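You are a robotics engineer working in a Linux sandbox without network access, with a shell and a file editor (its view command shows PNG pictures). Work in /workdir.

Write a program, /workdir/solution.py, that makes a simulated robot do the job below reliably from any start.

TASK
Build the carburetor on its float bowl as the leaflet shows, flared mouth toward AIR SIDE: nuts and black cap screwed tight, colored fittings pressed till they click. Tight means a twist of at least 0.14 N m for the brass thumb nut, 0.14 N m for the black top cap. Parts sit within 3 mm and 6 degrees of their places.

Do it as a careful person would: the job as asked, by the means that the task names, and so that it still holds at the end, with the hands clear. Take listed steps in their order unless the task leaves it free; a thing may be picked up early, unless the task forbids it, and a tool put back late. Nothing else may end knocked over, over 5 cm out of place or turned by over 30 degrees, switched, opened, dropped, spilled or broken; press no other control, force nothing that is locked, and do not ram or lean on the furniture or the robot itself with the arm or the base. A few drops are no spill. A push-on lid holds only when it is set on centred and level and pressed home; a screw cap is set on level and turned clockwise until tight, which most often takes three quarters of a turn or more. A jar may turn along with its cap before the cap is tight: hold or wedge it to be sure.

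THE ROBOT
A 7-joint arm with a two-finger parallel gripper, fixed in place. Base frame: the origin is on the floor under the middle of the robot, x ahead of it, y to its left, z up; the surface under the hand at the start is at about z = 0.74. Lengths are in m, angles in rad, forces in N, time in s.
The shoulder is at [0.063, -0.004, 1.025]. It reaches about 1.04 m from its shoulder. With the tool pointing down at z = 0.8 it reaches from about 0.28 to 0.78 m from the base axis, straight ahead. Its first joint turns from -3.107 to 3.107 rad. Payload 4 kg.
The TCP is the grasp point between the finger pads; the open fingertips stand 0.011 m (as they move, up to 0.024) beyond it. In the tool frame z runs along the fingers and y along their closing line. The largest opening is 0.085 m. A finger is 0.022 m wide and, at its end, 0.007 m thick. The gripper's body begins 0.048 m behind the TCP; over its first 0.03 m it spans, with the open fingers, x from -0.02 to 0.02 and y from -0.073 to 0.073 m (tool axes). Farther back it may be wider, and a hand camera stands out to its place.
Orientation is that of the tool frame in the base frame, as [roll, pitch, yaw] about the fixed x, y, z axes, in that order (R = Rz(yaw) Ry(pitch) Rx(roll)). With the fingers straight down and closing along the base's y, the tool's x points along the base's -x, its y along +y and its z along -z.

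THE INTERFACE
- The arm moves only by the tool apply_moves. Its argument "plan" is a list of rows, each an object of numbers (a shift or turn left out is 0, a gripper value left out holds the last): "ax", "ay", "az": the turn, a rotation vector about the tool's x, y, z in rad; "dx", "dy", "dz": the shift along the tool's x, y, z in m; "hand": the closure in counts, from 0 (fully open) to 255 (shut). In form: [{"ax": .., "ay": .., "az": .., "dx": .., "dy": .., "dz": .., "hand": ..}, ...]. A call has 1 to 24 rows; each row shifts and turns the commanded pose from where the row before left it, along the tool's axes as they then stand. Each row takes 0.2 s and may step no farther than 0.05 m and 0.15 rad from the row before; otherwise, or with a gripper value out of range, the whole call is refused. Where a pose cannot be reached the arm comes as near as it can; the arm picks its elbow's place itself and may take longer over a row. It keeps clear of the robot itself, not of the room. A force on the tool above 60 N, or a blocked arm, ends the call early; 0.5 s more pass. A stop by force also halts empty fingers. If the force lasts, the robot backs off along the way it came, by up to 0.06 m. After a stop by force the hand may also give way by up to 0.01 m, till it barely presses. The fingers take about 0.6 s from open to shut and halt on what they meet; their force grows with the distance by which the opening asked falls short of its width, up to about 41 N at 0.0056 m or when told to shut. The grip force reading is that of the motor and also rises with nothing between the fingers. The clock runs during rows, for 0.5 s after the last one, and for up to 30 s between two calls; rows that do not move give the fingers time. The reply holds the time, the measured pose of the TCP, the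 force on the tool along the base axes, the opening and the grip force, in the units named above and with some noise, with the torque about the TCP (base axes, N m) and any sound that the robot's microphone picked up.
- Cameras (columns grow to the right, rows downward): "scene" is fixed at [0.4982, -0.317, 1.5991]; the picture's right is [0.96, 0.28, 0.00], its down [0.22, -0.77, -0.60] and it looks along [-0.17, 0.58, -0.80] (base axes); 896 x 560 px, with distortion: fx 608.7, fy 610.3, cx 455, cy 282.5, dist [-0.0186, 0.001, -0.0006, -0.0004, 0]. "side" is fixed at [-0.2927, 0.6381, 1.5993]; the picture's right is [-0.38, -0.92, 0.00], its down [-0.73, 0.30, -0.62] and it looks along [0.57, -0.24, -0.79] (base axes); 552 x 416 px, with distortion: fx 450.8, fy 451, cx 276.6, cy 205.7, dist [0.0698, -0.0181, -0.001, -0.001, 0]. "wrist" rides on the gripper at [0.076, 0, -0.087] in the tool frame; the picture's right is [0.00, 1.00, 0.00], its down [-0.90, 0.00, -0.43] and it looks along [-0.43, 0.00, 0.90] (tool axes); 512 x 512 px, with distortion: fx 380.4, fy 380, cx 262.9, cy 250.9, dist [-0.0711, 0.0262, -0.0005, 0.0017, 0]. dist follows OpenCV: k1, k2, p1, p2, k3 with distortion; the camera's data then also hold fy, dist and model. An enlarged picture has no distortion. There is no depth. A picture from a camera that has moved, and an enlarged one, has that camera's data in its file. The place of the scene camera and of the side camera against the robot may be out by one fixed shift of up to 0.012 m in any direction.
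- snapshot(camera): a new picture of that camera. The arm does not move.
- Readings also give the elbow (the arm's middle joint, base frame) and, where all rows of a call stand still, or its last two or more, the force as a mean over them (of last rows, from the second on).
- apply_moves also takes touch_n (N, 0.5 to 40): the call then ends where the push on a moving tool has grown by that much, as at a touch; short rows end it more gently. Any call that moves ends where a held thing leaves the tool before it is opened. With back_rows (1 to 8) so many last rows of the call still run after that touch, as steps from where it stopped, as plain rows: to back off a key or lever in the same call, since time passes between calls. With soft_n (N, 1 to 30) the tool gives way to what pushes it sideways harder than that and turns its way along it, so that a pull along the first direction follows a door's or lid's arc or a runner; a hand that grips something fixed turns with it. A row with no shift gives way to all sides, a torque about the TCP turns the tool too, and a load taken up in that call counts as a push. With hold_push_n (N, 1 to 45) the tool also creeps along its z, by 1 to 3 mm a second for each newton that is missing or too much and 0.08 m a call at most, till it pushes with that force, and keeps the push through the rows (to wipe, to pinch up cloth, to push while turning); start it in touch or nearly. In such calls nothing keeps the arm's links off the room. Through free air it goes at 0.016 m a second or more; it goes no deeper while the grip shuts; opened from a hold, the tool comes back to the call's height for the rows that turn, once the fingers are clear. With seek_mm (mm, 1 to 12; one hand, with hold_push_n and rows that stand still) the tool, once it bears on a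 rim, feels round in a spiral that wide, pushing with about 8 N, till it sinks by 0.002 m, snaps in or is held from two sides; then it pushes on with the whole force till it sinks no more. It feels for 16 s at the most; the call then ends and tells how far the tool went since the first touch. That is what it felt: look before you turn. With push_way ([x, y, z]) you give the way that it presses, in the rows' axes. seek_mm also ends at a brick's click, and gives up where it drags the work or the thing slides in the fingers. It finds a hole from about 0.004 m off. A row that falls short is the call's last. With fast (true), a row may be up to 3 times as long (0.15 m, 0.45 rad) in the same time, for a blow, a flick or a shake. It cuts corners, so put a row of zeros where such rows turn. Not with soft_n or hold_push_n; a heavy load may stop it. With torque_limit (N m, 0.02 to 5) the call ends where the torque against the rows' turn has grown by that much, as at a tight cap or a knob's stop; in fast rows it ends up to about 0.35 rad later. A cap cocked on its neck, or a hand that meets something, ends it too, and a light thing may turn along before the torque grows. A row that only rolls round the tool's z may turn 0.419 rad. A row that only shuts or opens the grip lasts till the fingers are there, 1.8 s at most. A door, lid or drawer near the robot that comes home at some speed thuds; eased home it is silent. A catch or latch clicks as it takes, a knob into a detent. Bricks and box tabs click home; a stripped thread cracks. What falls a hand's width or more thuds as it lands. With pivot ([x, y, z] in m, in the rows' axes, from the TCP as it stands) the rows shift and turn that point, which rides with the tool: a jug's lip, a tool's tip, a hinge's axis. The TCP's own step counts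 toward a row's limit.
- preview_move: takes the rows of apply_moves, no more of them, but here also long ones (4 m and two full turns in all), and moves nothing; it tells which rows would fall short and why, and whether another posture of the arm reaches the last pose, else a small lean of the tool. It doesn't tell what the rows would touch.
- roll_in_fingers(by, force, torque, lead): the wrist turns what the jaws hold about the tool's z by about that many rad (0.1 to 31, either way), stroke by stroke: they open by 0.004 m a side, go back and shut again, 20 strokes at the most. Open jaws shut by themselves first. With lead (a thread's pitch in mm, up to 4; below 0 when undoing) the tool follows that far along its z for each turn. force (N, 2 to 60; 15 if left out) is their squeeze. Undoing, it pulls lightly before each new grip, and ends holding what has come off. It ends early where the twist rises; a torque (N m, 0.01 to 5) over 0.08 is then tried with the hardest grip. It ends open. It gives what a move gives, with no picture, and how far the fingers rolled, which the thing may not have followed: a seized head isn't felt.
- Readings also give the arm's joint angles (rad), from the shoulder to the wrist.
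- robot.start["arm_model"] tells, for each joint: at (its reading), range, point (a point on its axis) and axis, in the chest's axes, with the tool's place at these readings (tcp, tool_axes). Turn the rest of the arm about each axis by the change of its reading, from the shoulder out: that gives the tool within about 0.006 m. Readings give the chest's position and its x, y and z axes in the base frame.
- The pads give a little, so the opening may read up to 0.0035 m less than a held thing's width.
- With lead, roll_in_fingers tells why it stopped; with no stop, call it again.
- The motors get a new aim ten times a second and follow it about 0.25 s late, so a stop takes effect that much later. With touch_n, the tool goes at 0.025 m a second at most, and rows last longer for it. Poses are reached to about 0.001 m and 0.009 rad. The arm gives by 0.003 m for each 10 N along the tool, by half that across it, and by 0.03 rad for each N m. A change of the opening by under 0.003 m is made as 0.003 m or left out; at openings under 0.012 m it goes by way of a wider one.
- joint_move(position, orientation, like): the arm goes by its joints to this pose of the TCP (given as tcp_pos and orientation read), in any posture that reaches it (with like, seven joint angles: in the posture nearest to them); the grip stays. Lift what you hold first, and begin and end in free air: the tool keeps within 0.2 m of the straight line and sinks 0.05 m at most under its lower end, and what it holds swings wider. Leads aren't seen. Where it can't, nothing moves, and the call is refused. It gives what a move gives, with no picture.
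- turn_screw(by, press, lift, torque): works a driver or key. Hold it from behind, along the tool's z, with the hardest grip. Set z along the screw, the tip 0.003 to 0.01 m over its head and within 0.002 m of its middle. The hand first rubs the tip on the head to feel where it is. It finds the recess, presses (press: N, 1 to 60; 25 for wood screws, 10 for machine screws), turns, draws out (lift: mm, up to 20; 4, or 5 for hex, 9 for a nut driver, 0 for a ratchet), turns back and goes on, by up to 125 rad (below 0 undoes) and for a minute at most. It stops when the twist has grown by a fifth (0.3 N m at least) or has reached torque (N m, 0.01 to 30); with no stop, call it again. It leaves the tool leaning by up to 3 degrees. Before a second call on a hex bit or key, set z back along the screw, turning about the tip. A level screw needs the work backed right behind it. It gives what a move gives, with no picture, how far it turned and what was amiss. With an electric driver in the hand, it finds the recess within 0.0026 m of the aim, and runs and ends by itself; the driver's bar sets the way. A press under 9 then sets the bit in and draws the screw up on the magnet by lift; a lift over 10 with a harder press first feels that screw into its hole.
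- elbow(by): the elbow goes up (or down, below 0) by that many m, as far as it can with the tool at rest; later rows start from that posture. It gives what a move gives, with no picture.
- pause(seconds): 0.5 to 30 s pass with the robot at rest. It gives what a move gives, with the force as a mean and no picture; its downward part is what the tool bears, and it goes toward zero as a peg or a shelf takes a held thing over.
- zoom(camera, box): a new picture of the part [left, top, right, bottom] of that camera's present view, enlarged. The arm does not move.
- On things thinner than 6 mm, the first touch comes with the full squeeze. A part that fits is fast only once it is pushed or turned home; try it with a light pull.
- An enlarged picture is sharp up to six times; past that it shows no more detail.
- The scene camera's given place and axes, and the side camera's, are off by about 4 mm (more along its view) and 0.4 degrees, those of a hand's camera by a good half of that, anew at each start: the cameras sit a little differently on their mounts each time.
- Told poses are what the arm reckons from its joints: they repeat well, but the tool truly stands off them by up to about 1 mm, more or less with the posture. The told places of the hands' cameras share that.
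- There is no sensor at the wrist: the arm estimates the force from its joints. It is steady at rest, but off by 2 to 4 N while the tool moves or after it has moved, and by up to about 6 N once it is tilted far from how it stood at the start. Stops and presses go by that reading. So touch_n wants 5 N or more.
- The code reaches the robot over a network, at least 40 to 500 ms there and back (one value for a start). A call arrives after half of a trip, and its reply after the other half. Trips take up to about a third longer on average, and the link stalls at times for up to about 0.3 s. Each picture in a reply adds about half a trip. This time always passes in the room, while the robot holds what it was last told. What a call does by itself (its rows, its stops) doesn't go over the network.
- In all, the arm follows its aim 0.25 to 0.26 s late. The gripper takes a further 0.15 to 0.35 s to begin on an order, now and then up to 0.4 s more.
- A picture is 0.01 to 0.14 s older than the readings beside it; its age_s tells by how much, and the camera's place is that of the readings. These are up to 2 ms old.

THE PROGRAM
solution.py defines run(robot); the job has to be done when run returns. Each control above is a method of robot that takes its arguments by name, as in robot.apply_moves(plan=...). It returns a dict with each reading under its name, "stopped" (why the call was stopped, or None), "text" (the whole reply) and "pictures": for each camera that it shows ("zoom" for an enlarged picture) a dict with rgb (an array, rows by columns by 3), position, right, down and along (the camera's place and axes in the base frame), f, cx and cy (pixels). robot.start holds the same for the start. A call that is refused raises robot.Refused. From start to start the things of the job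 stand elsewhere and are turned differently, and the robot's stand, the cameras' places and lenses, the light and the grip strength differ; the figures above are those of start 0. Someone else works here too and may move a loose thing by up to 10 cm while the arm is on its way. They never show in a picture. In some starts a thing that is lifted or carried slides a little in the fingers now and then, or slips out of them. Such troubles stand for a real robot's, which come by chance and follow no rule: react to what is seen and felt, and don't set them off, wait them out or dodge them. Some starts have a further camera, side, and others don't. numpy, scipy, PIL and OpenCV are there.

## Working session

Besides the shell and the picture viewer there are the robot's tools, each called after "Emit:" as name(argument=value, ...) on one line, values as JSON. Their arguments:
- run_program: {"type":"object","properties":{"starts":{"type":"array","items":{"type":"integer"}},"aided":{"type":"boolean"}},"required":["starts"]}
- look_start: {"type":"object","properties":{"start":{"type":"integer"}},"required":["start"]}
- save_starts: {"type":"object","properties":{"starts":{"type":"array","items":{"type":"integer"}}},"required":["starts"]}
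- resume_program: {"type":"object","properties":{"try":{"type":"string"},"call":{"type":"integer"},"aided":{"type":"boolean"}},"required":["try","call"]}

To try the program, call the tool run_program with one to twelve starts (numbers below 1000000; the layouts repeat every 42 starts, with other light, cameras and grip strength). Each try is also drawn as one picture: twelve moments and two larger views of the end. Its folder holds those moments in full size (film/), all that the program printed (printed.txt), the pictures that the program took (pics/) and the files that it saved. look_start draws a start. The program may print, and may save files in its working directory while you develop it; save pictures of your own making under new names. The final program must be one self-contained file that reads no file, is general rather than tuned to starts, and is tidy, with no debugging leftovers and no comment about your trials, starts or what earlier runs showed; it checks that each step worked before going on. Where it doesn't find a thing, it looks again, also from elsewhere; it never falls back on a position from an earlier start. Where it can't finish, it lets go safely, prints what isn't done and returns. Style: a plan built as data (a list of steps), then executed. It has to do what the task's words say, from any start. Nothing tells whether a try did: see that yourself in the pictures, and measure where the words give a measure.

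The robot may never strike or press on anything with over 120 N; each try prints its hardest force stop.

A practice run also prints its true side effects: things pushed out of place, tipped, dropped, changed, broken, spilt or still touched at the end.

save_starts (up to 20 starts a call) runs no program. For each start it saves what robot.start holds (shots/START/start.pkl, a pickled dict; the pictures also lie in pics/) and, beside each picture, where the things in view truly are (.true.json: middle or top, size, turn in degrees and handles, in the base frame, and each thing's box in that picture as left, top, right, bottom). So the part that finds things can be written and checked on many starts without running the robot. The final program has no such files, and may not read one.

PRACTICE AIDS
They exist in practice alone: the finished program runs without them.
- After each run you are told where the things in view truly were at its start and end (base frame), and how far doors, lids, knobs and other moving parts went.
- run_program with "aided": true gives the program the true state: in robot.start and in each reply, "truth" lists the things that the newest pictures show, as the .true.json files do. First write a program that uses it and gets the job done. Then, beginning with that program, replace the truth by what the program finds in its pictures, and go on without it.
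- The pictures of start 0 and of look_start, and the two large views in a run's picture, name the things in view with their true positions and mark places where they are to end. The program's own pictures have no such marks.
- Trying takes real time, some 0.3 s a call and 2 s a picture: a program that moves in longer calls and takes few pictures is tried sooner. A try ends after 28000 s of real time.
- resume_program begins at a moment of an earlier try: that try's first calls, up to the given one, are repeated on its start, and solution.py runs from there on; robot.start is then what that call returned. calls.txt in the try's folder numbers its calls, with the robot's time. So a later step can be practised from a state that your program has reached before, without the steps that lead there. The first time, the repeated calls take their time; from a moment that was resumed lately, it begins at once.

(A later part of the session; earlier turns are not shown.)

```bash
cd /workdir; cat dev/src/25_kinds.py dev/src/30_arm.py
```

```text
@dataclass
class Grip:
    """Where the fingers can take a part (mm): its width, the stretch of its axis that has this width,
    how much of that the pads had best cover, and the closing line (None: any)."""
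    width: float
    zone: tuple
    bite: float
    across: np.ndarray = None


@dataclass(eq=False)
class Kind:
    """A sort of thing. sides: how often it looks the same in a turn about its axis (0: round)."""
    name: str
    shape: Shape
    colour: str
    sides: int = 0
    tilts: tuple = ((0, 0),)
    grips: tuple = ()
    peg: float = 0
    reversible: bool = False
    squeeze: float = 8
    sure: float = 0.62

    @cached_property
    def rests(self):
        """Its poses at rest on a level top, with its middle over the origin."""
        rests = []
        for about_x, about_y in self.tilts:
            T = turned(Y, about_y * DEG) @ turned(X, about_x * DEG)
            rests.append(shift(-np.r_[put(T, self.shape.middle)[:2], put(T, self.shape.corners)[:, 2].min()]) @ T)
        return rests


@dataclass(eq=False)
class Thing:
    kind: Kind
    pose: np.ndarray
    score: float = 0
    loose: bool = True

    @property
    def middle(self):
        return put(self.pose, self.kind.shape.middle)

    @property
    def corners(self):
        return put(self.pose, self.kind.shape.corners)

    def covers(self, point):
        return (abs(put(inv(self.pose), point)[:2]) < self.kind.shape.corners[:, :2].max(0)).all()


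UPRIGHT, LYING, UPENDED = (0, 0), (0, 90), (0, 180)
BOWL = Kind("float bowl", bowl_shape(), "wood", 2)
RACK = Kind("rack", rack_shape(), "teak", 2)
CRADLE = Kind("cradle", cradle_shape(), "teak", 2)
STAND = Kind("leaflet stand", stand_shape(), "steel", 1)
FLOAT = Kind("float", float_shape(), "black", 2, (UPRIGHT, LYING, (90, 0)),
             (Grip(24, (0, 24), 8, X), Grip(42, (0, 24), 8, Y)), reversible=True)
GASKET = Kind("gasket", gasket_shape(), "mint", 2, (UPRIGHT,), (Grip(56, (0, 3), 1.5, Y),), reversible=True, squeeze=2, sure=0.45)
BODY = Kind("carburetor body", body_shape(), "steel", 1, (UPRIGHT,), (Grip(41, (46, 68), 15, X),), sure=0.45)
NUT = Kind("thumb nut", nut_shape(), "brass", 0, (UPRIGHT, LYING, UPENDED), (Grip(22, (9, 30), 12),), squeeze=22)
INLET = Kind("white fuel inlet", inlet_shape(), "steel", 0, (LYING,), (Grip(14, (9, 23), 8),), 9)
CHOKE = Kind("blue choke plunger", choke_shape(), "blue", 0, ((0, 92), UPENDED), (Grip(16, (13, 25), 9),), 9)
VENT = Kind("yellow vent cap", vent_shape(), "brass", 0, ((0, 84), UPENDED), (Grip(17, (14, 25), 8),), 9)
SLIDE = Kind("throttle slide", slide_shape(), "dusk", 0, (UPRIGHT, LYING), (Grip(32, (0, 58), 10),), sure=0.45)
NEEDLE = Kind("jet needle", needle_shape(), "brass", 0, ((0, 86),), (Grip(10, (54.5, 66), 7),), 25, sure=0.45)
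SPRING = Kind("slide spring", spring_shape(), "wire", 0, (UPRIGHT, LYING), (Grip(20, (0, 23), 8),), reversible=True)
CAP = Kind("black top cap", cap_shape(), "black", 0, (UPRIGHT, LYING), (Grip(48, (0, 25), 11),), squeeze=2.5)
BOOT = Kind("red cable boot", boot_shape(), "red", 0, (UPRIGHT, LYING), (Grip(16, (0, 16), 10),))


@dataclass
class Step:
    """One step of the leaflet. Lengths are in mm.

    seat: the part's place on the thing that it goes onto. entry: how far over its seat it first meets that thing.
    stop: how far over its seat it comes to rest until it is pressed or screwed. drop: how far over its seat
    it may be let go. lean: how far the hand may lean (degrees). pitch: of its thread.
    """
    name: str
    way: str
    kind: Kind
    onto: Kind
    seat: tuple
    entry: float
    stop: float = 0
    drop: float = 0
    lean: float = 30
    pitch: float = 0


def in_boss(boss):
    return *boss[:2], boss[2] - 9


PLAN = [
    Step("first float on its pin", "square", FLOAT, BOWL, (PINS[0], 0, 24), entry=28, drop=20),
    Step("second float on its pin", "square", FLOAT, BOWL, (PINS[1], 0, 24), entry=28, drop=20),
    Step("gasket over the studs", "set", GASKET, BOWL, (0, 0, 52), entry=22, drop=5),
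    Step("body over the studs", "set", BODY, BOWL, (0, 0, 55), entry=19),
    Step("first thumb nut", "screw", NUT, BOWL, (STUDS[0], 0, 59.5), entry=14.5, stop=6, lean=0, pitch=1),
    Step("second thumb nut", "screw", NUT, BOWL, (STUDS[1], 0, 59.5), entry=14.5, stop=6, lean=0, pitch=1),
    Step("white inlet in the side boss", "press", INLET, BODY, in_boss(INLET_BOSS), entry=9, stop=1, drop=4, lean=45),
    Step("blue choke in the rear boss", "press", CHOKE, BODY, in_boss(CHOKE_BOSS), entry=9, stop=1, drop=4, lean=45),
    Step("yellow vent in the front boss", "press", VENT, BODY, in_boss(VENT_BOSS), entry=9, stop=1, drop=4, lean=45),
    Step("slide in the tower", "set", SLIDE, BODY, (0, 0, 12), entry=66, drop=30),
    Step("needle in the slide", "set", NEEDLE, BODY, (0, 0, 10), entry=60, drop=30),
    Step("spring in the slide", "set", SPRING, BODY, (0, 0, 64.5), entry=14, drop=8),
    Step("black cap on the tower", "screw", CAP, BODY, (0, 0, 68.7), entry=10, stop=6, lean=0, pitch=2),
    Step("red boot on the cap", "press", BOOT, CAP, (0, 0, 25.5), entry=11, stop=2, drop=4, lean=60),
]


# ----------------------------------------------------------------- the arm

WIDEST = 85 * MM


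def fingertip(opening):
    """How far the fingertips stand beyond the TCP."""
    return np.interp(opening / MM, (0, 22, 45, 65, 85), (24, 24.2, 22, 17.7, 11)) * MM


@cache
def hand_shape(opening):
    """Blocks round the fingers, the gripper, its camera and the wrist."""
    half, tip = opening / 2 / MM, fingertip(opening) / MM
    hand = Shape()
    for side in (-1, 1):
        for wide, inner, outer, back, front in ((11, half, half + 7.5, tip - 38, tip),
                                                (8, half, half + 13, tip - 40, tip - 7),
                                                (14, half, half + 28, tip - 54, tip - 39),
                                                (20, 0, max(63, half + 32), -104, tip - 66),
                                                (20, half, half + 32, tip - 66, tip - 54)):
            hand.block(None, (-wide, side * inner, back), (wide, side * outer, front))
    hand.block(None, (-53, -17, -125), (98, 17, -84))
    hand.block(None, (0, -48, -165), (77, 48, -138))
    for x, y in ((47, 24), (24, 47), (40, 40)):
        hand.block(None, (-x, -y, -360), (x, y, -100))
    return hand


@cache
def releasing_shape(width):
    """The room that the hand needs to hold a part of this width and to let it go."""
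    hand = Shape()
    hand.blocks = hand_shape(width).blocks[:10] + hand_shape(width + 7 * MM).blocks
    return hand


def pointing(heading, lean=0.0):
    """The tool pointing down with its camera toward heading and its fingers leaning that way."""
    return spin(Z, heading) @ spin(Y, np.pi - lean) @ spin(Z, np.pi)


def straight(start, goal, step=0.045, turn=0.14):
    """Poses on the straight way from start to goal, without the start."""
    move = untwist(inv(start) @ goal)
    count = 1 + int(max(norm(move[:3]) / step, norm(move[3:]) / turn))
    return [start @ twist(move * (k + 1) / count) for k in range(count)]


class Arm:
    """The robot, with the pose that it was last told (aim) and the pose that it reads (tool)."""

    def __init__(self, robot):
        self.robot = robot
        model = robot.start["arm_model"]
        chest = pose(np.array(robot.start["chest axes"]).T, robot.start["chest position"])
        joints, tcp = put(chest, model["point"]), put(chest, model["tcp"])
        self.shoulder = np.r_[joints[0, :2], joints[1, 2]]
        self.links = norm(np.diff([self.shoulder, joints[3], joints[5], tcp], axis=0))
        self.limits = np.array(model["range"])
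        self.sounds = []
        self.read(robot.start)
        self.aim, self.opening = self.tool, WIDEST

    def read(self, reply):
        self.sounds += filter(None, [reply.get("heard")])
        self.tool = pose(Rotation.from_euler("xyz", reply["orientation"]).as_matrix(), reply["tcp_pos"])
        self.joints, self.width, self.pinch = np.array(reply["joint angles"]), reply["gripper_width"], reply["grasp_force"]
        self.force, self.torque = np.array(reply["ft_force"]), np.array(reply["torque"])
        return reply["stopped"]

    def outward(self, point):
        return heading_of(point - self.shoulder)

    def forward(self, q):
        upper = spin(Z, q[0]) @ spin(Y, q[1])
        fore = upper @ spin(Z, -q[2]) @ spin(Y, q[3])
        tool = fore @ spin(Z, -q[4]) @ spin(Y, q[5]) @ spin(Z, np.pi - q[6])
        return pose(tool, self.shoulder + self.links @ [upper[:, 2], fore[:, 2], tool[:, 2]])

    def solve(self, poses):
        """Joint angles with the elbow up for each pose, and how awkward they are (inf: out of reach)."""
        poses = np.reshape(poses, (-1, 4, 4))
        upper, fore, hand = self.links
        wrist = poses[:, :3, 3] - hand * poses[:, :3, 2] - self.shoulder
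        span, out = norm(wrist), unit(wrist)
        q1 = np.arctan2(out[:, 1], out[:, 0])
        q2 = np.arccos(out[:, 2]) - np.arccos(np.clip((upper ** 2 + span ** 2 - fore ** 2) / (2 * upper * span), -1, 1))
        q4 = np.arccos(np.clip((span ** 2 - upper ** 2 - fore ** 2) / (2 * upper * fore), -1, 1))
        rest = (spin(Z, q1) @ spin(Y, q2 + q4)).transpose(0, 2, 1) @ poses[:, :3, :3]
        q5 = -np.arctan2(rest[:, 1, 2], rest[:, 0, 2])
        q6 = np.arccos(np.clip(rest[:, 2, 2], -1, 1))
        q7 = wrap(np.pi - np.arctan2(rest[:, 2, 1], -rest[:, 2, 0]))
        q = np.stack([q1, q2, 0 * q1, q4, q5, q6, q7], 1)
        room = np.minimum(q - self.limits[:, 0], self.limits[:, 1] - q)
        cost = 2 * (np.maximum(0.7 - room, 0) ** 2).sum(1) + 0.1 * q5 ** 2 + 0.02 * q7 ** 2
        cost[(room.min(1) < 0.1) | (q4 < 0.25) | (q6 < 0.25) | (abs(q5) > 1.7) | (norm(wrist[:, :2]) < 0.17)] = np.inf
        return q, cost

    def swing(self, way):
        """The tool's poses as the arm goes by its joints from where it is through these poses."""
        joints, poses = np.vstack([self.joints, self.solve(way)[0]]), []
        error = (self.aim - self.forward(self.joints))[:3, 3]
        for a, b in zip(joints, joints[1:]):
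            shares = np.linspace(0, 1, 3 + int(abs(b - a) @ (40, 40, 20, 30, 15, 15, 7)))[1:]
            poses += [shift(error * (1 - t)) @ self.forward(a + (b - a) * t) for t in shares]
            error = np.zeros(3)
        return poses

    def reaches(self, poses):
        return np.isfinite(self.solve(poses)[1])

    def follow(self, path, **options):
        """Go through the poses; tells why the arm stopped, if it did."""
        for first in range(0, len(path), 24):
            part = path[first:first + 24]
            rows = [dict(zip(("dx", "dy", "dz", "ax", "ay", "az"), map(float, untwist(inv(a) @ b))))
                    for a, b in zip([self.aim] + part, part)]
            stopped = self.read(self.robot.apply_moves(plan=rows, **options))
            self.aim = part[-1]
            if stopped:
                self.aim = self.tool
                return stopped
        return None

    def slide(self, goal, step=0.02, **options):
        return self.follow(straight(self.aim, goal, step), **options)

    def roll_back(self, goal):
        """Go to a pose near by that lies back round the tool's own axis."""
        angle = (heading_of((inv(goal) @ self.aim)[:3, 0]) + 0.1) % (2 * np.pi) - 0.1
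        return self.follow([goal @ turned(Z, turn) for turn in np.linspace(angle, 0, 2 + int(angle / 0.4))])

    def go(self, goal):
        """Go by the joints; tells why the arm stopped, if it did."""
        angles, joints = Rotation.from_matrix(goal[:3, :3]).as_euler("xyz"), self.solve(goal)[0][0]
        try:
            stopped = self.read(self.robot.joint_move(position=goal[:3, 3].tolist(), orientation=angles.tolist(), like=joints.tolist()))
        except self.robot.Refused:
            way = [self.aim] + self.swing([goal])[1:-1:2] + [goal]
            return self.follow([T for a, b in zip(way, way[1:]) for T in straight(a, b)])
        self.aim = self.tool if stopped else goal
        return stopped

    def jaws(self, opening):
        self.opening = float(np.clip(opening, 0, WIDEST))
        self.read(self.robot.apply_moves(plan=[{"hand": round(255 * (1 - self.opening / WIDEST))}]))
```

```bash
cd /workdir; cat dev/src/70_finder.py; cat dev/dbg.py
```

```text
# ------------------------------------------------------------ finding things

SURVEY = [(0, 0), (-25, 0), (-50, 0), (-40, 1), (-15, 1), (15, 1), (40, 1), (50, 0), (25, 0)]
LIKELY = 0.35
SEARCH_ORDER = [GASKET, BODY, FLOAT, VENT, NUT, CAP, BOOT, CHOKE, INLET, NEEDLE, SPRING, SLIDE]


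def ball(point, radius):
    return point + radius * np.vstack([np.eye(3), -np.eye(3)])


class Lost(Trouble):
    """A part is not where it was."""


class Hopeless(Trouble):
    """Trying again would not help."""


class Finder:
    """Moves the hand about and keeps the scene up to date."""

    def __init__(self, robot):
        self.robot, self.arm, self.scene = robot, Arm(robot), Scene()
        self.camera, self.planner = Camera(self.arm), Planner(self.arm, self.scene)
        self.held, self.hold, self.grip, self.heading = None, None, 0.0, 0.0

    # ---- moving

    def hand(self):
        """The hand's shape, with what it holds."""
        hand = Shape()
        hand.blocks = list(hand_shape(round(max(self.arm.width, self.arm.opening), 3)).blocks)
        if self.held:
            shape = self.held.kind.shape
            for corners in [corners for corners, _ in shape.solids] if shape.reach > 0.04 else [shape.corners]:
                corners = put(inv(self.hold), corners) / MM
                hand.block(None, corners.min(0), corners.max(0))
        return hand

    def moved(self, stopped):
        """Check a move through free air."""
        if self.held:
            self.held.pose = self.arm.tool @ inv(self.hold)
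            if self.arm.width < self.grip - 5 * MM:
                part, self.held = self.held, None
                part.score = 0
                raise Lost(f"the {part.kind.name} slipped out of the fingers")
        if stopped:
            raise Trouble(f"the arm was stopped: {stopped}")

    def travel(self, goal):
        for T in self.planner.route(goal, self.hand(), self.held):
            self.moved(self.arm.go(T))
            if norm(self.arm.force) > 20:
                raise Trouble("the hand met something on its way")

    def spread(self, opening):
        """Set the empty fingers, higher up if there is no room for that here."""
        space = Space(self.scene)
        for _ in range(4):
            if not space.clear([self.arm.aim], hand_shape(opening), 5 * MM):
                self.moved(self.arm.slide(raised(self.arm.aim, 0.03)))
        self.arm.jaws(opening)

    # ---- looking

    def screens(self, thing):
        return [(other.kind.shape, other.pose) for other in self.scene.others(thing)
                if norm(other.middle - thing.middle) < 0.1 + other.kind.shape.reach]

    def views_of(self, points, count, distance):
        """Enlarged pictures of the points, from sides that differ."""
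        middle, space, hand = points.mean(0), Space(self.scene), self.hand()
        choices = list(product(np.arange(-150, 151, 30) * DEG, (-0.2, 0, 0.2, 0.445, 0.7, 0.95), (0, 0.05, 0.12)))
        tools = np.array([self.camera.gaze(middle, self.arm.outward(middle) + turn, lean, distance + more) for turn, lean, more in choices])
        rays = (tools @ self.camera.mount)[:, :3, 2]
        cost = self.arm.solve(tools)[1] + 4 * np.array(choices)[:, 2] + 0.5 * abs(between(rays, -Z) - 0.45)
        round_about = space.points - middle
        round_about = round_about[(norm(round_about) > norm(points - middle).max() + 3 * MM) & (norm(round_about) < distance)]
        cost += [3 * (norm(np.cross(round_about[round_about @ ray < 0], ray)) < 12 * MM).any() for ray in rays]
        views, fresh = [], 1 - 0.1 * between(tools[:, :3, 0], self.arm.tool[:3, 0])
        while len(views) < count and np.isfinite(cost.min()):
            k = (cost - fresh).argmin()
            cost[k] = np.inf
            if not space.clear([tools[k]], hand, 0.015):
                continue
            self.travel(tools[k])
            views.append(self.camera.look(points))
            apart = between(rays, rays[k]) + 0.3 * between(tools[:, :3, 0], tools[k, :3, 0])
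            fresh = apart if len(views) == 1 else np.minimum(fresh, apart)
        return views

    def sweep(self, aside=0.0, out=0.0):
        """Pictures of the whole table from high above."""
        views = []
        for turn, far in SURVEY:
            heading = self.heading + (turn + aside) * DEG
            T = self.camera.gaze(level(heading) * (0.55 + 0.25 * far + out) + self.scene.table * Z, heading,
                                 0.445 + 0.3 * far + out, 0.5 + 0.05 * far)
            if self.scene.things:
                self.travel(T)
            else:
                self.moved(self.arm.go(T))
            views.append(self.camera.look())
        self.camera.tone = self.scene.find_table(views)
        for view in views:
            view.tone = self.camera.tone
        return views

    def fixed_views(self):
        views = [View(self.robot.snapshot(camera=name)["pictures"][name]) for name in self.robot.start["pictures"] if name != "wrist"]
        for view in views:
            view.tone = self.scene.find_table([view])
        return views

    def measure(self, thing, views, slack=4, reaches=(4, 3, 2, 1.5, 1, 0.7, 0.5)):
        """Fit a thing at rest to the views; gives the share of its edges that were met."""
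        upright = thing.kind.sides == 0 and abs(thing.pose[2, 2]) > 0.9
        tilt = 1.2 * bool(upright and thing.kind.peg)
        thing.pose, met = fit(thing.kind.shape, thing.pose, views, (slack, slack, 0.4, tilt, tilt, 0 if upright else 2.5 * slack),
                              screens=self.screens(thing), reaches=reaches)
        return met

    def sight(self, kind, views, others):
        """Likely places of a thing of this kind, judged by colour and by edges, the best first."""
        found = [thing for thing in self.scene.spot(kind, views, others)[:8] if thing.score > 0.2]
        merits = [thing.score * (1 + self.measure(thing, views, reaches=(4, 3, 2, 1.5))) for thing in found]
        return [found[k] for k in np.argsort(merits)[::-1]]

    def add(self, kind, views):
        found = self.sight(kind, views, self.scene.things)
        if not found:
            return None
        self.scene.things.append(found[0])
        if kind is GASKET and found[0].pose[2, 3] > self.scene.table + 7 * MM and not self.scene.the(CRADLE):
            self.scene.things.append(Thing(CRADLE, raised(found[0].pose, -CRADLE_TOP * MM), loose=False))
        return found[0]

    def calibrate(self, bowl):
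        """Measure the bowl, the table's height and the camera's error together; then see which side has the label."""
        views = self.views_of(bowl.corners, 7, 0.25)
        for widest in (12, 6, 20, 6):
            bowl.pose, met = fit(BOWL.shape, bowl.pose, views, (5, 5, 3, 0, 0, 3), mount=self.camera.error,
                                 reaches=np.r_[np.linspace(widest, 2, 15), 1.5, 1, 1, 0.7, 0.5, 0.5])
            if met > 0.8:
                break
        if met < 0.6:
            raise Trouble("the float bowl could not be measured")
        self.scene.table = bowl.pose[2, 3]
        shades = []
        for T in (bowl.pose, bowl.pose @ turned(Z, np.pi)):
            label, wood = (put(T, grid(xs, [-45], np.arange(7, 16, 2)) * MM) for xs in (np.arange(-28, 29), np.r_[-70:-40, 40:70]))
            facing = [view for view in views if unit(view.pose[:3, 3] - label.mean(0)) @ T[:3, 1] < -0.08]
            shade = [np.median(view.sample(view.tint[..., 2], view.pixels(label))) - np.median(view.sample(view.tint[..., 2], view.pixels(wood))) for view in facing]
            shades.append(np.median(shade) if shade else -0.3)
        if shades[1] < shades[0]:
            bowl.pose = bowl.pose @ turned(Z, np.pi)
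        self.note("shades", shades)

    def note(self, *words):
        pass

    def survey(self):
        scene = self.scene
        for name, picture in self.robot.start["pictures"].items():
            if name != "wrist":
                scene.find_table([View(picture)])
        self.heading = heading_of(scene.top[norm(scene.top[:, :2]) < 0.9].mean(0))
        self.arm.slide(raised(self.arm.aim, 0.05))
        views = self.sweep()
        fixed = self.fixed_views()
        bowl = self.add(BOWL, views)
        if not bowl:
            raise Trouble("the float bowl was not found")
        bowl.loose = False
        scene.carve([(view, 6 * MM) for view in views] + [(view, 20 * MM) for view in fixed])
        self.calibrate(bowl)
        for view in views:
            view.pose = view.told @ twist(self.camera.error)
        for _ in range(2):
            scene.things += filter(None, [scene.find_stand(views + fixed, views)])
        rack = self.add(RACK, views)
        if rack:
            rack.loose = False
            if rack.pose[:3, 0] @ bowl.pose[:3, 0] < 0:
                rack.pose = rack.pose @ turned(Z, np.pi)
        for kind in SEARCH_ORDER:
            for _ in range(sum(step.kind is kind for step in PLAN)):
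                self.add(kind, views)
        scene.carve([(view, 6 * MM) for view in views] + [(view, 20 * MM) for view in fixed])

    def examine(self, thing):
        """Look at a loose part closely and mend its pose and its score."""
        kind, others, before = thing.kind, self.scene.others(thing), thing.score
        views = self.views_of(ball(thing.middle, kind.shape.reach + 8 * MM), 2, 0.18 + kind.shape.reach)
        if not views:
            thing.score = 0
            return
        poses = [thing.pose] + [guess.pose for guess in self.scene.match_at(views[0], views[0].pixels(thing.middle), kind, others)]
        poses += [swung(T, kind.shape, np.pi) for T in poses if kind.sides == 1 or kind.sides == 0 and abs(T[2, 2]) < 0.9]
        scores = []
        for T in poses:
            thing.pose = T
            met = self.measure(thing, views)
            shows_hole = kind is FLOAT and abs(T[2, 2]) > 0.9  # on its side, a float has the same outline
            scores.append((met * self.scene.likeness(thing, views, others) * (1 + 0.09 * shows_hole), met, thing.pose))
        score, met, thing.pose = max(scores, key=lambda entry: entry[0])
        thing.score = max(score, 0.85 * before * met)
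        self.note("examine", kind.name, [(round(float(s), 2), round(float(m), 2), round(T[2, 2], 1)) for s, m, T in scores])

    def candidates(self, kind, known):
        """Places where a loose part of this kind may be: where it was, round about there, and all over the table."""
        scene, tried = self.scene, []
        looks = [partial(self.sweep, aside, out) for aside, out in ((0, 0), (12, -0.08), (-12, 0.05))]
        if known:
            looks.insert(0, partial(self.views_of, ball(np.r_[known.middle[:2], scene.table], 0.15), 2, 0.33))
            scene.things = scene.others(known)
            if known.score:
                yield known
        self.spread(WIDEST)
        for look in looks:
            views = look()
            for others in (scene.things, [thing for thing in scene.things if not thing.loose]):
                new = (thing for thing in self.sight(kind, views, others) if all(norm(thing.middle - place) > 0.015 for place in tried))
                for thing in islice(new, 2):
                    tried.append(thing.middle)
                    yield thing

    def find(self, kind, known):
        """A loose part of this kind, measured from close by; at best the known one."""
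        scene, seen = self.scene, []
        known = known or max((thing for thing in scene.things if thing.kind is kind and thing.loose), key=lambda thing: thing.score, default=None)
        for thing in self.candidates(kind, known):
            seen.append(thing)
            with scene.supposing(thing):
                self.examine(thing)
            if thing.score > kind.sure:
                break
        best = max(seen, key=lambda thing: thing.score, default=None)
        if not best or best.score < LIKELY:
            raise Hopeless(f"the {kind.name} was not found")
        for thing in seen:
            if thing.score > LIKELY and not scene.loose_at(thing):
                scene.enter(thing)
        scene.enter(best)
        if best is not known:
            scene.clutter = scene.clutter[norm((scene.clutter - best.middle)[:, :2]) > kind.shape.reach + 0.02]
        return best

    def confirm(self, thing):
        """Measure a part once more from where the hand is; gives the share of its edges that were met."""
        view, before = self.camera.look(thing.corners), thing.pose
        met = self.measure(thing, [view], 1.5, (2, 1.5, 1, 0.7, 0.5))
        self.note("confirm", round(float(met), 2), (thing.middle - put(before, thing.kind.shape.middle)) / MM)
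        if met < 0.4:
            thing.pose = before
            raise Lost(f"the {thing.kind.name} is no longer at its place")
        return met


# ======== development harness
import pickle, base64, zlib, traceback, os, time
np.set_printoptions(precision=1, suppress=True, linewidth=200)
LOG = open('log.txt', 'w')
def log(*a): print(*a, file=LOG, flush=True)
KN = {k.name: k for k in list(globals().values()) if isinstance(k, Kind)}
SN = {id(k.shape): k.name.split()[-1] if k is not CAP else 'topcap' for k in KN.values()}
class Tap:
    def __init__(s, robot, start=None, n=0): s.r = robot; s.start = start or robot.start; s.Refused = robot.Refused; s.n = n; s.truth = []; s.pics = 0
    def __getattr__(s, name):
        def call(**kw):
            t0 = time.time()
            try: r = getattr(s.r, name)(**kw)
            except s.Refused as e: log('  - %s REFUSED %s' % (name, str(e)[:150]), np.array(kw.get('like', [])), BB.arm.joints); raise
            s.n += 1; w = WALL.setdefault(name, [0, 0, 0]); w[0] += 1; w[1] += time.time() - t0; w[2] += len(r.get('pictures') or ())
            if r.get('truth'): s.truth = r['truth']
            if name in ('zoom', 'snapshot'): return r
            o = {k: v for k, v in kw.items() if k not in ('plan', 'position', 'orientation', 'like')}
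            if 'plan' in kw: o['n'] = len(kw['plan']); o.update({'hand': kw['plan'][0]['hand']} if 'hand' in kw['plan'][0] else {})
            extra = {k: v for k, v in r.items() if k not in KNOWN and not k.startswith('stopped')}
            log('  %d %s %s z=%.1f F=%s tz=%.3f w=%.1f g=%.0f %s %s' % (s.n, name[:5], o, (r['tcp_pos'][2] - .74) * 1000, np.array(r['ft_force']), r['torque'][2], r['gripper_width'] * 1000, r['grasp_force'], (r['stopped'] or '').replace('the force on the tool changed by as much as was asked','TOUCH').split('; the commanded')[0][:140], extra or ''))
            return r
        return call
KNOWN = {'stopped', 'text', 'time', 'tcp_pos', 'orientation', 'ft_force', 'torque', 'gripper_width', 'grasp_force', 'joint angles', 'elbow', 'pictures', 'truth', 'chest position', 'chest axes', 'mean force', "joints allow a turn about the tool's z of"}
_fit, _look, _spot = fit, Camera.look, Scene.spot
FITS = []; WALL = {}; T0 = time.time()
def look(self, *a, **k):
    v = _look(self, *a, **k); v.n = TAP.n; v.truth = TAP.truth; return v
Camera.look = look
def fit(shape, T, views, *a, **k):
    R, m = _fit(shape, T, views, *a, **k)
    FITS.append((TAP.n, SN.get(id(shape)), T, R, float(m), [(getattr(v, 'n', -1), v.pose) for v in views])); return R, m
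import re
Finder.note = lambda self, *w: log('#', re.sub(r'np.float\d+\(([^)]*)\)', r'\1', ' '.join('%.2f' % x if isinstance(x, (float, np.floating)) else str(x) for x in w)))
def save(b, name):
    st = dict(n=TAP.n, held=b.held and b.scene.things.index(b.held), things=[(t.kind.name, t.pose, t.score, t.loose) for t in b.scene.things], scene={k: v for k, v in vars(b.scene).items() if k != 'things'},
              cam={k: v for k, v in vars(b.camera).items() if k not in ('arm', 'first')}, arm={k: v for k, v in vars(b.arm).items() if k not in ('robot', 'reply')},
              own={k: v for k, v in vars(b).items() if k not in ('robot', 'arm', 'scene', 'camera', 'planner', 'held') and isinstance(v, (int, float, str, np.ndarray, np.floating, type(None)))},
              start={k: ({c: {q: (x[:, :, :] * 0 if q == 'rgb' else x) for q, x in p.items()} for c, p in v.items()} if k == 'pictures' else v) for k, v in TAP.start.items() if k != 'truth'})
    open(name + '.state', 'wb').write(zlib.compress(pickle.dumps(st)))
def tell(b, kind):
    B = b.scene.the(BOWL).pose
    for t in TAP.truth:
        if t['name'].split()[-1] == kind.name.split()[-1] and norm(np.array(t['centre']) - B[:3, 3]) < .2:
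            log('# truth', t['name'], put(inv(B), t['centre'])[:2] / MM, 'z', [round((z - .74) * 1000) for z in t['foot_top_z']], 'tilt', t['tilt'], *(['yaw %.1f' % ((t['yaw'] - heading_of(B[:3, 0]) / DEG + 90) % 180 - 90)] if kind.sides else ['yaw %.0f bowl %.0f' % (t['yaw'], heading_of(B[:3, 0]) / DEG)] if kind in (NUT, CAP) else []))
_do, _survey = Builder.do, Builder.survey
def do(self, step, *a, **k):
    n = PLAN.index(step)
    if n < FIRST or n in SKIP: return
    log('==', n, step.name, 'call', TAP.n, 'cpu %.0f' % time.process_time(), 'wall %.0f' % (time.time() - T0)); save(self, 'step%02d' % n)
    if n > LAST: raise SystemError('end of test')
    try: return _do(self, step, *a, **k)
    finally: tell(self, step.kind)
def survey(self):
    global BB; BB = self
    if not STATE:
        _survey(self); B = inv(self.scene.the(BOWL).pose)
        log('error', self.camera.error * 1000, 'table %.4f' % self.scene.table, 'clutter', len(self.scene.clutter))
        for t in self.scene.things: log('thing', t.kind.name, '%.2f' % t.score, put(B, t.middle) / MM, 'up %.1f' % t.pose[2, 2], '%.0f' % (heading_of((B @ t.pose)[:3, 0]) / DEG))
        return
    st = ST; self.scene.things = [Thing(KN[k], *r) for k, *r in st['things']]
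    vars(self.scene).update(st['scene']); vars(self.camera).update(st['cam']); vars(self.arm).update(st['arm']); vars(self).update(st['own'])
    self.held = None if st.get('held') is None else self.scene.things[st['held']]
    if 'experiment' in globals(): experiment(self); raise SystemError
Builder.do, Builder.survey = do, survey
_mh = Builder.measure_hold
def measure_hold(self, view):
    _mh(self, view); p = self.held
    c = [t for t in view.truth if t['name'].split()[-1] == p.kind.name.split()[-1] and norm(np.array(t['centre']) - p.middle) < .04]
    if c:
        m = (p.corners.min(0) + p.corners.max(0)) / 2; e = (m - c[0]['centre']) / MM
        log('#   err', e, 'tilt %.0f/%.0f' % (between(p.pose[:3, 2], Z) / DEG, c[0]['tilt']), '!!' if norm(e) > 2.5 else '')
Builder.measure_hold = measure_hold
_br = Builder.bear_round
def bear_round(self, seat, *a):
    aim = self.arm.aim; self.camera.look(self.held.corners); self.arm.aim = aim; tell(self, NUT); _br(self, seat, *a)
Builder.bear_round = bear_round
_line_up = Builder.line_up
def line_up(self, place):
    r = _line_up(self, place); self.seat_ = r[0]; save(self, 'line%d' % TAP.n); return r
Builder.line_up = line_up
_run = run
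def run(robot):
    global TAP, ST
    ST = pickle.loads(zlib.decompress(base64.b64decode(STATE))) if STATE else None
    TAP = Tap(robot, ST and ST['start'], ST['n'] if ST else 0)
    try: _run(TAP)
    except SystemError: pass
    except Exception: log(traceback.format_exc()); print(traceback.format_exc()[-300:])
    pickle.dump(FITS, open('fits.pkl', 'wb')); log('cpu %.0f' % time.process_time(), 'calls', TAP.n, 'wall %.0f' % (time.time() - T0), {k: np.round(v) for k, v in WALL.items()})
```

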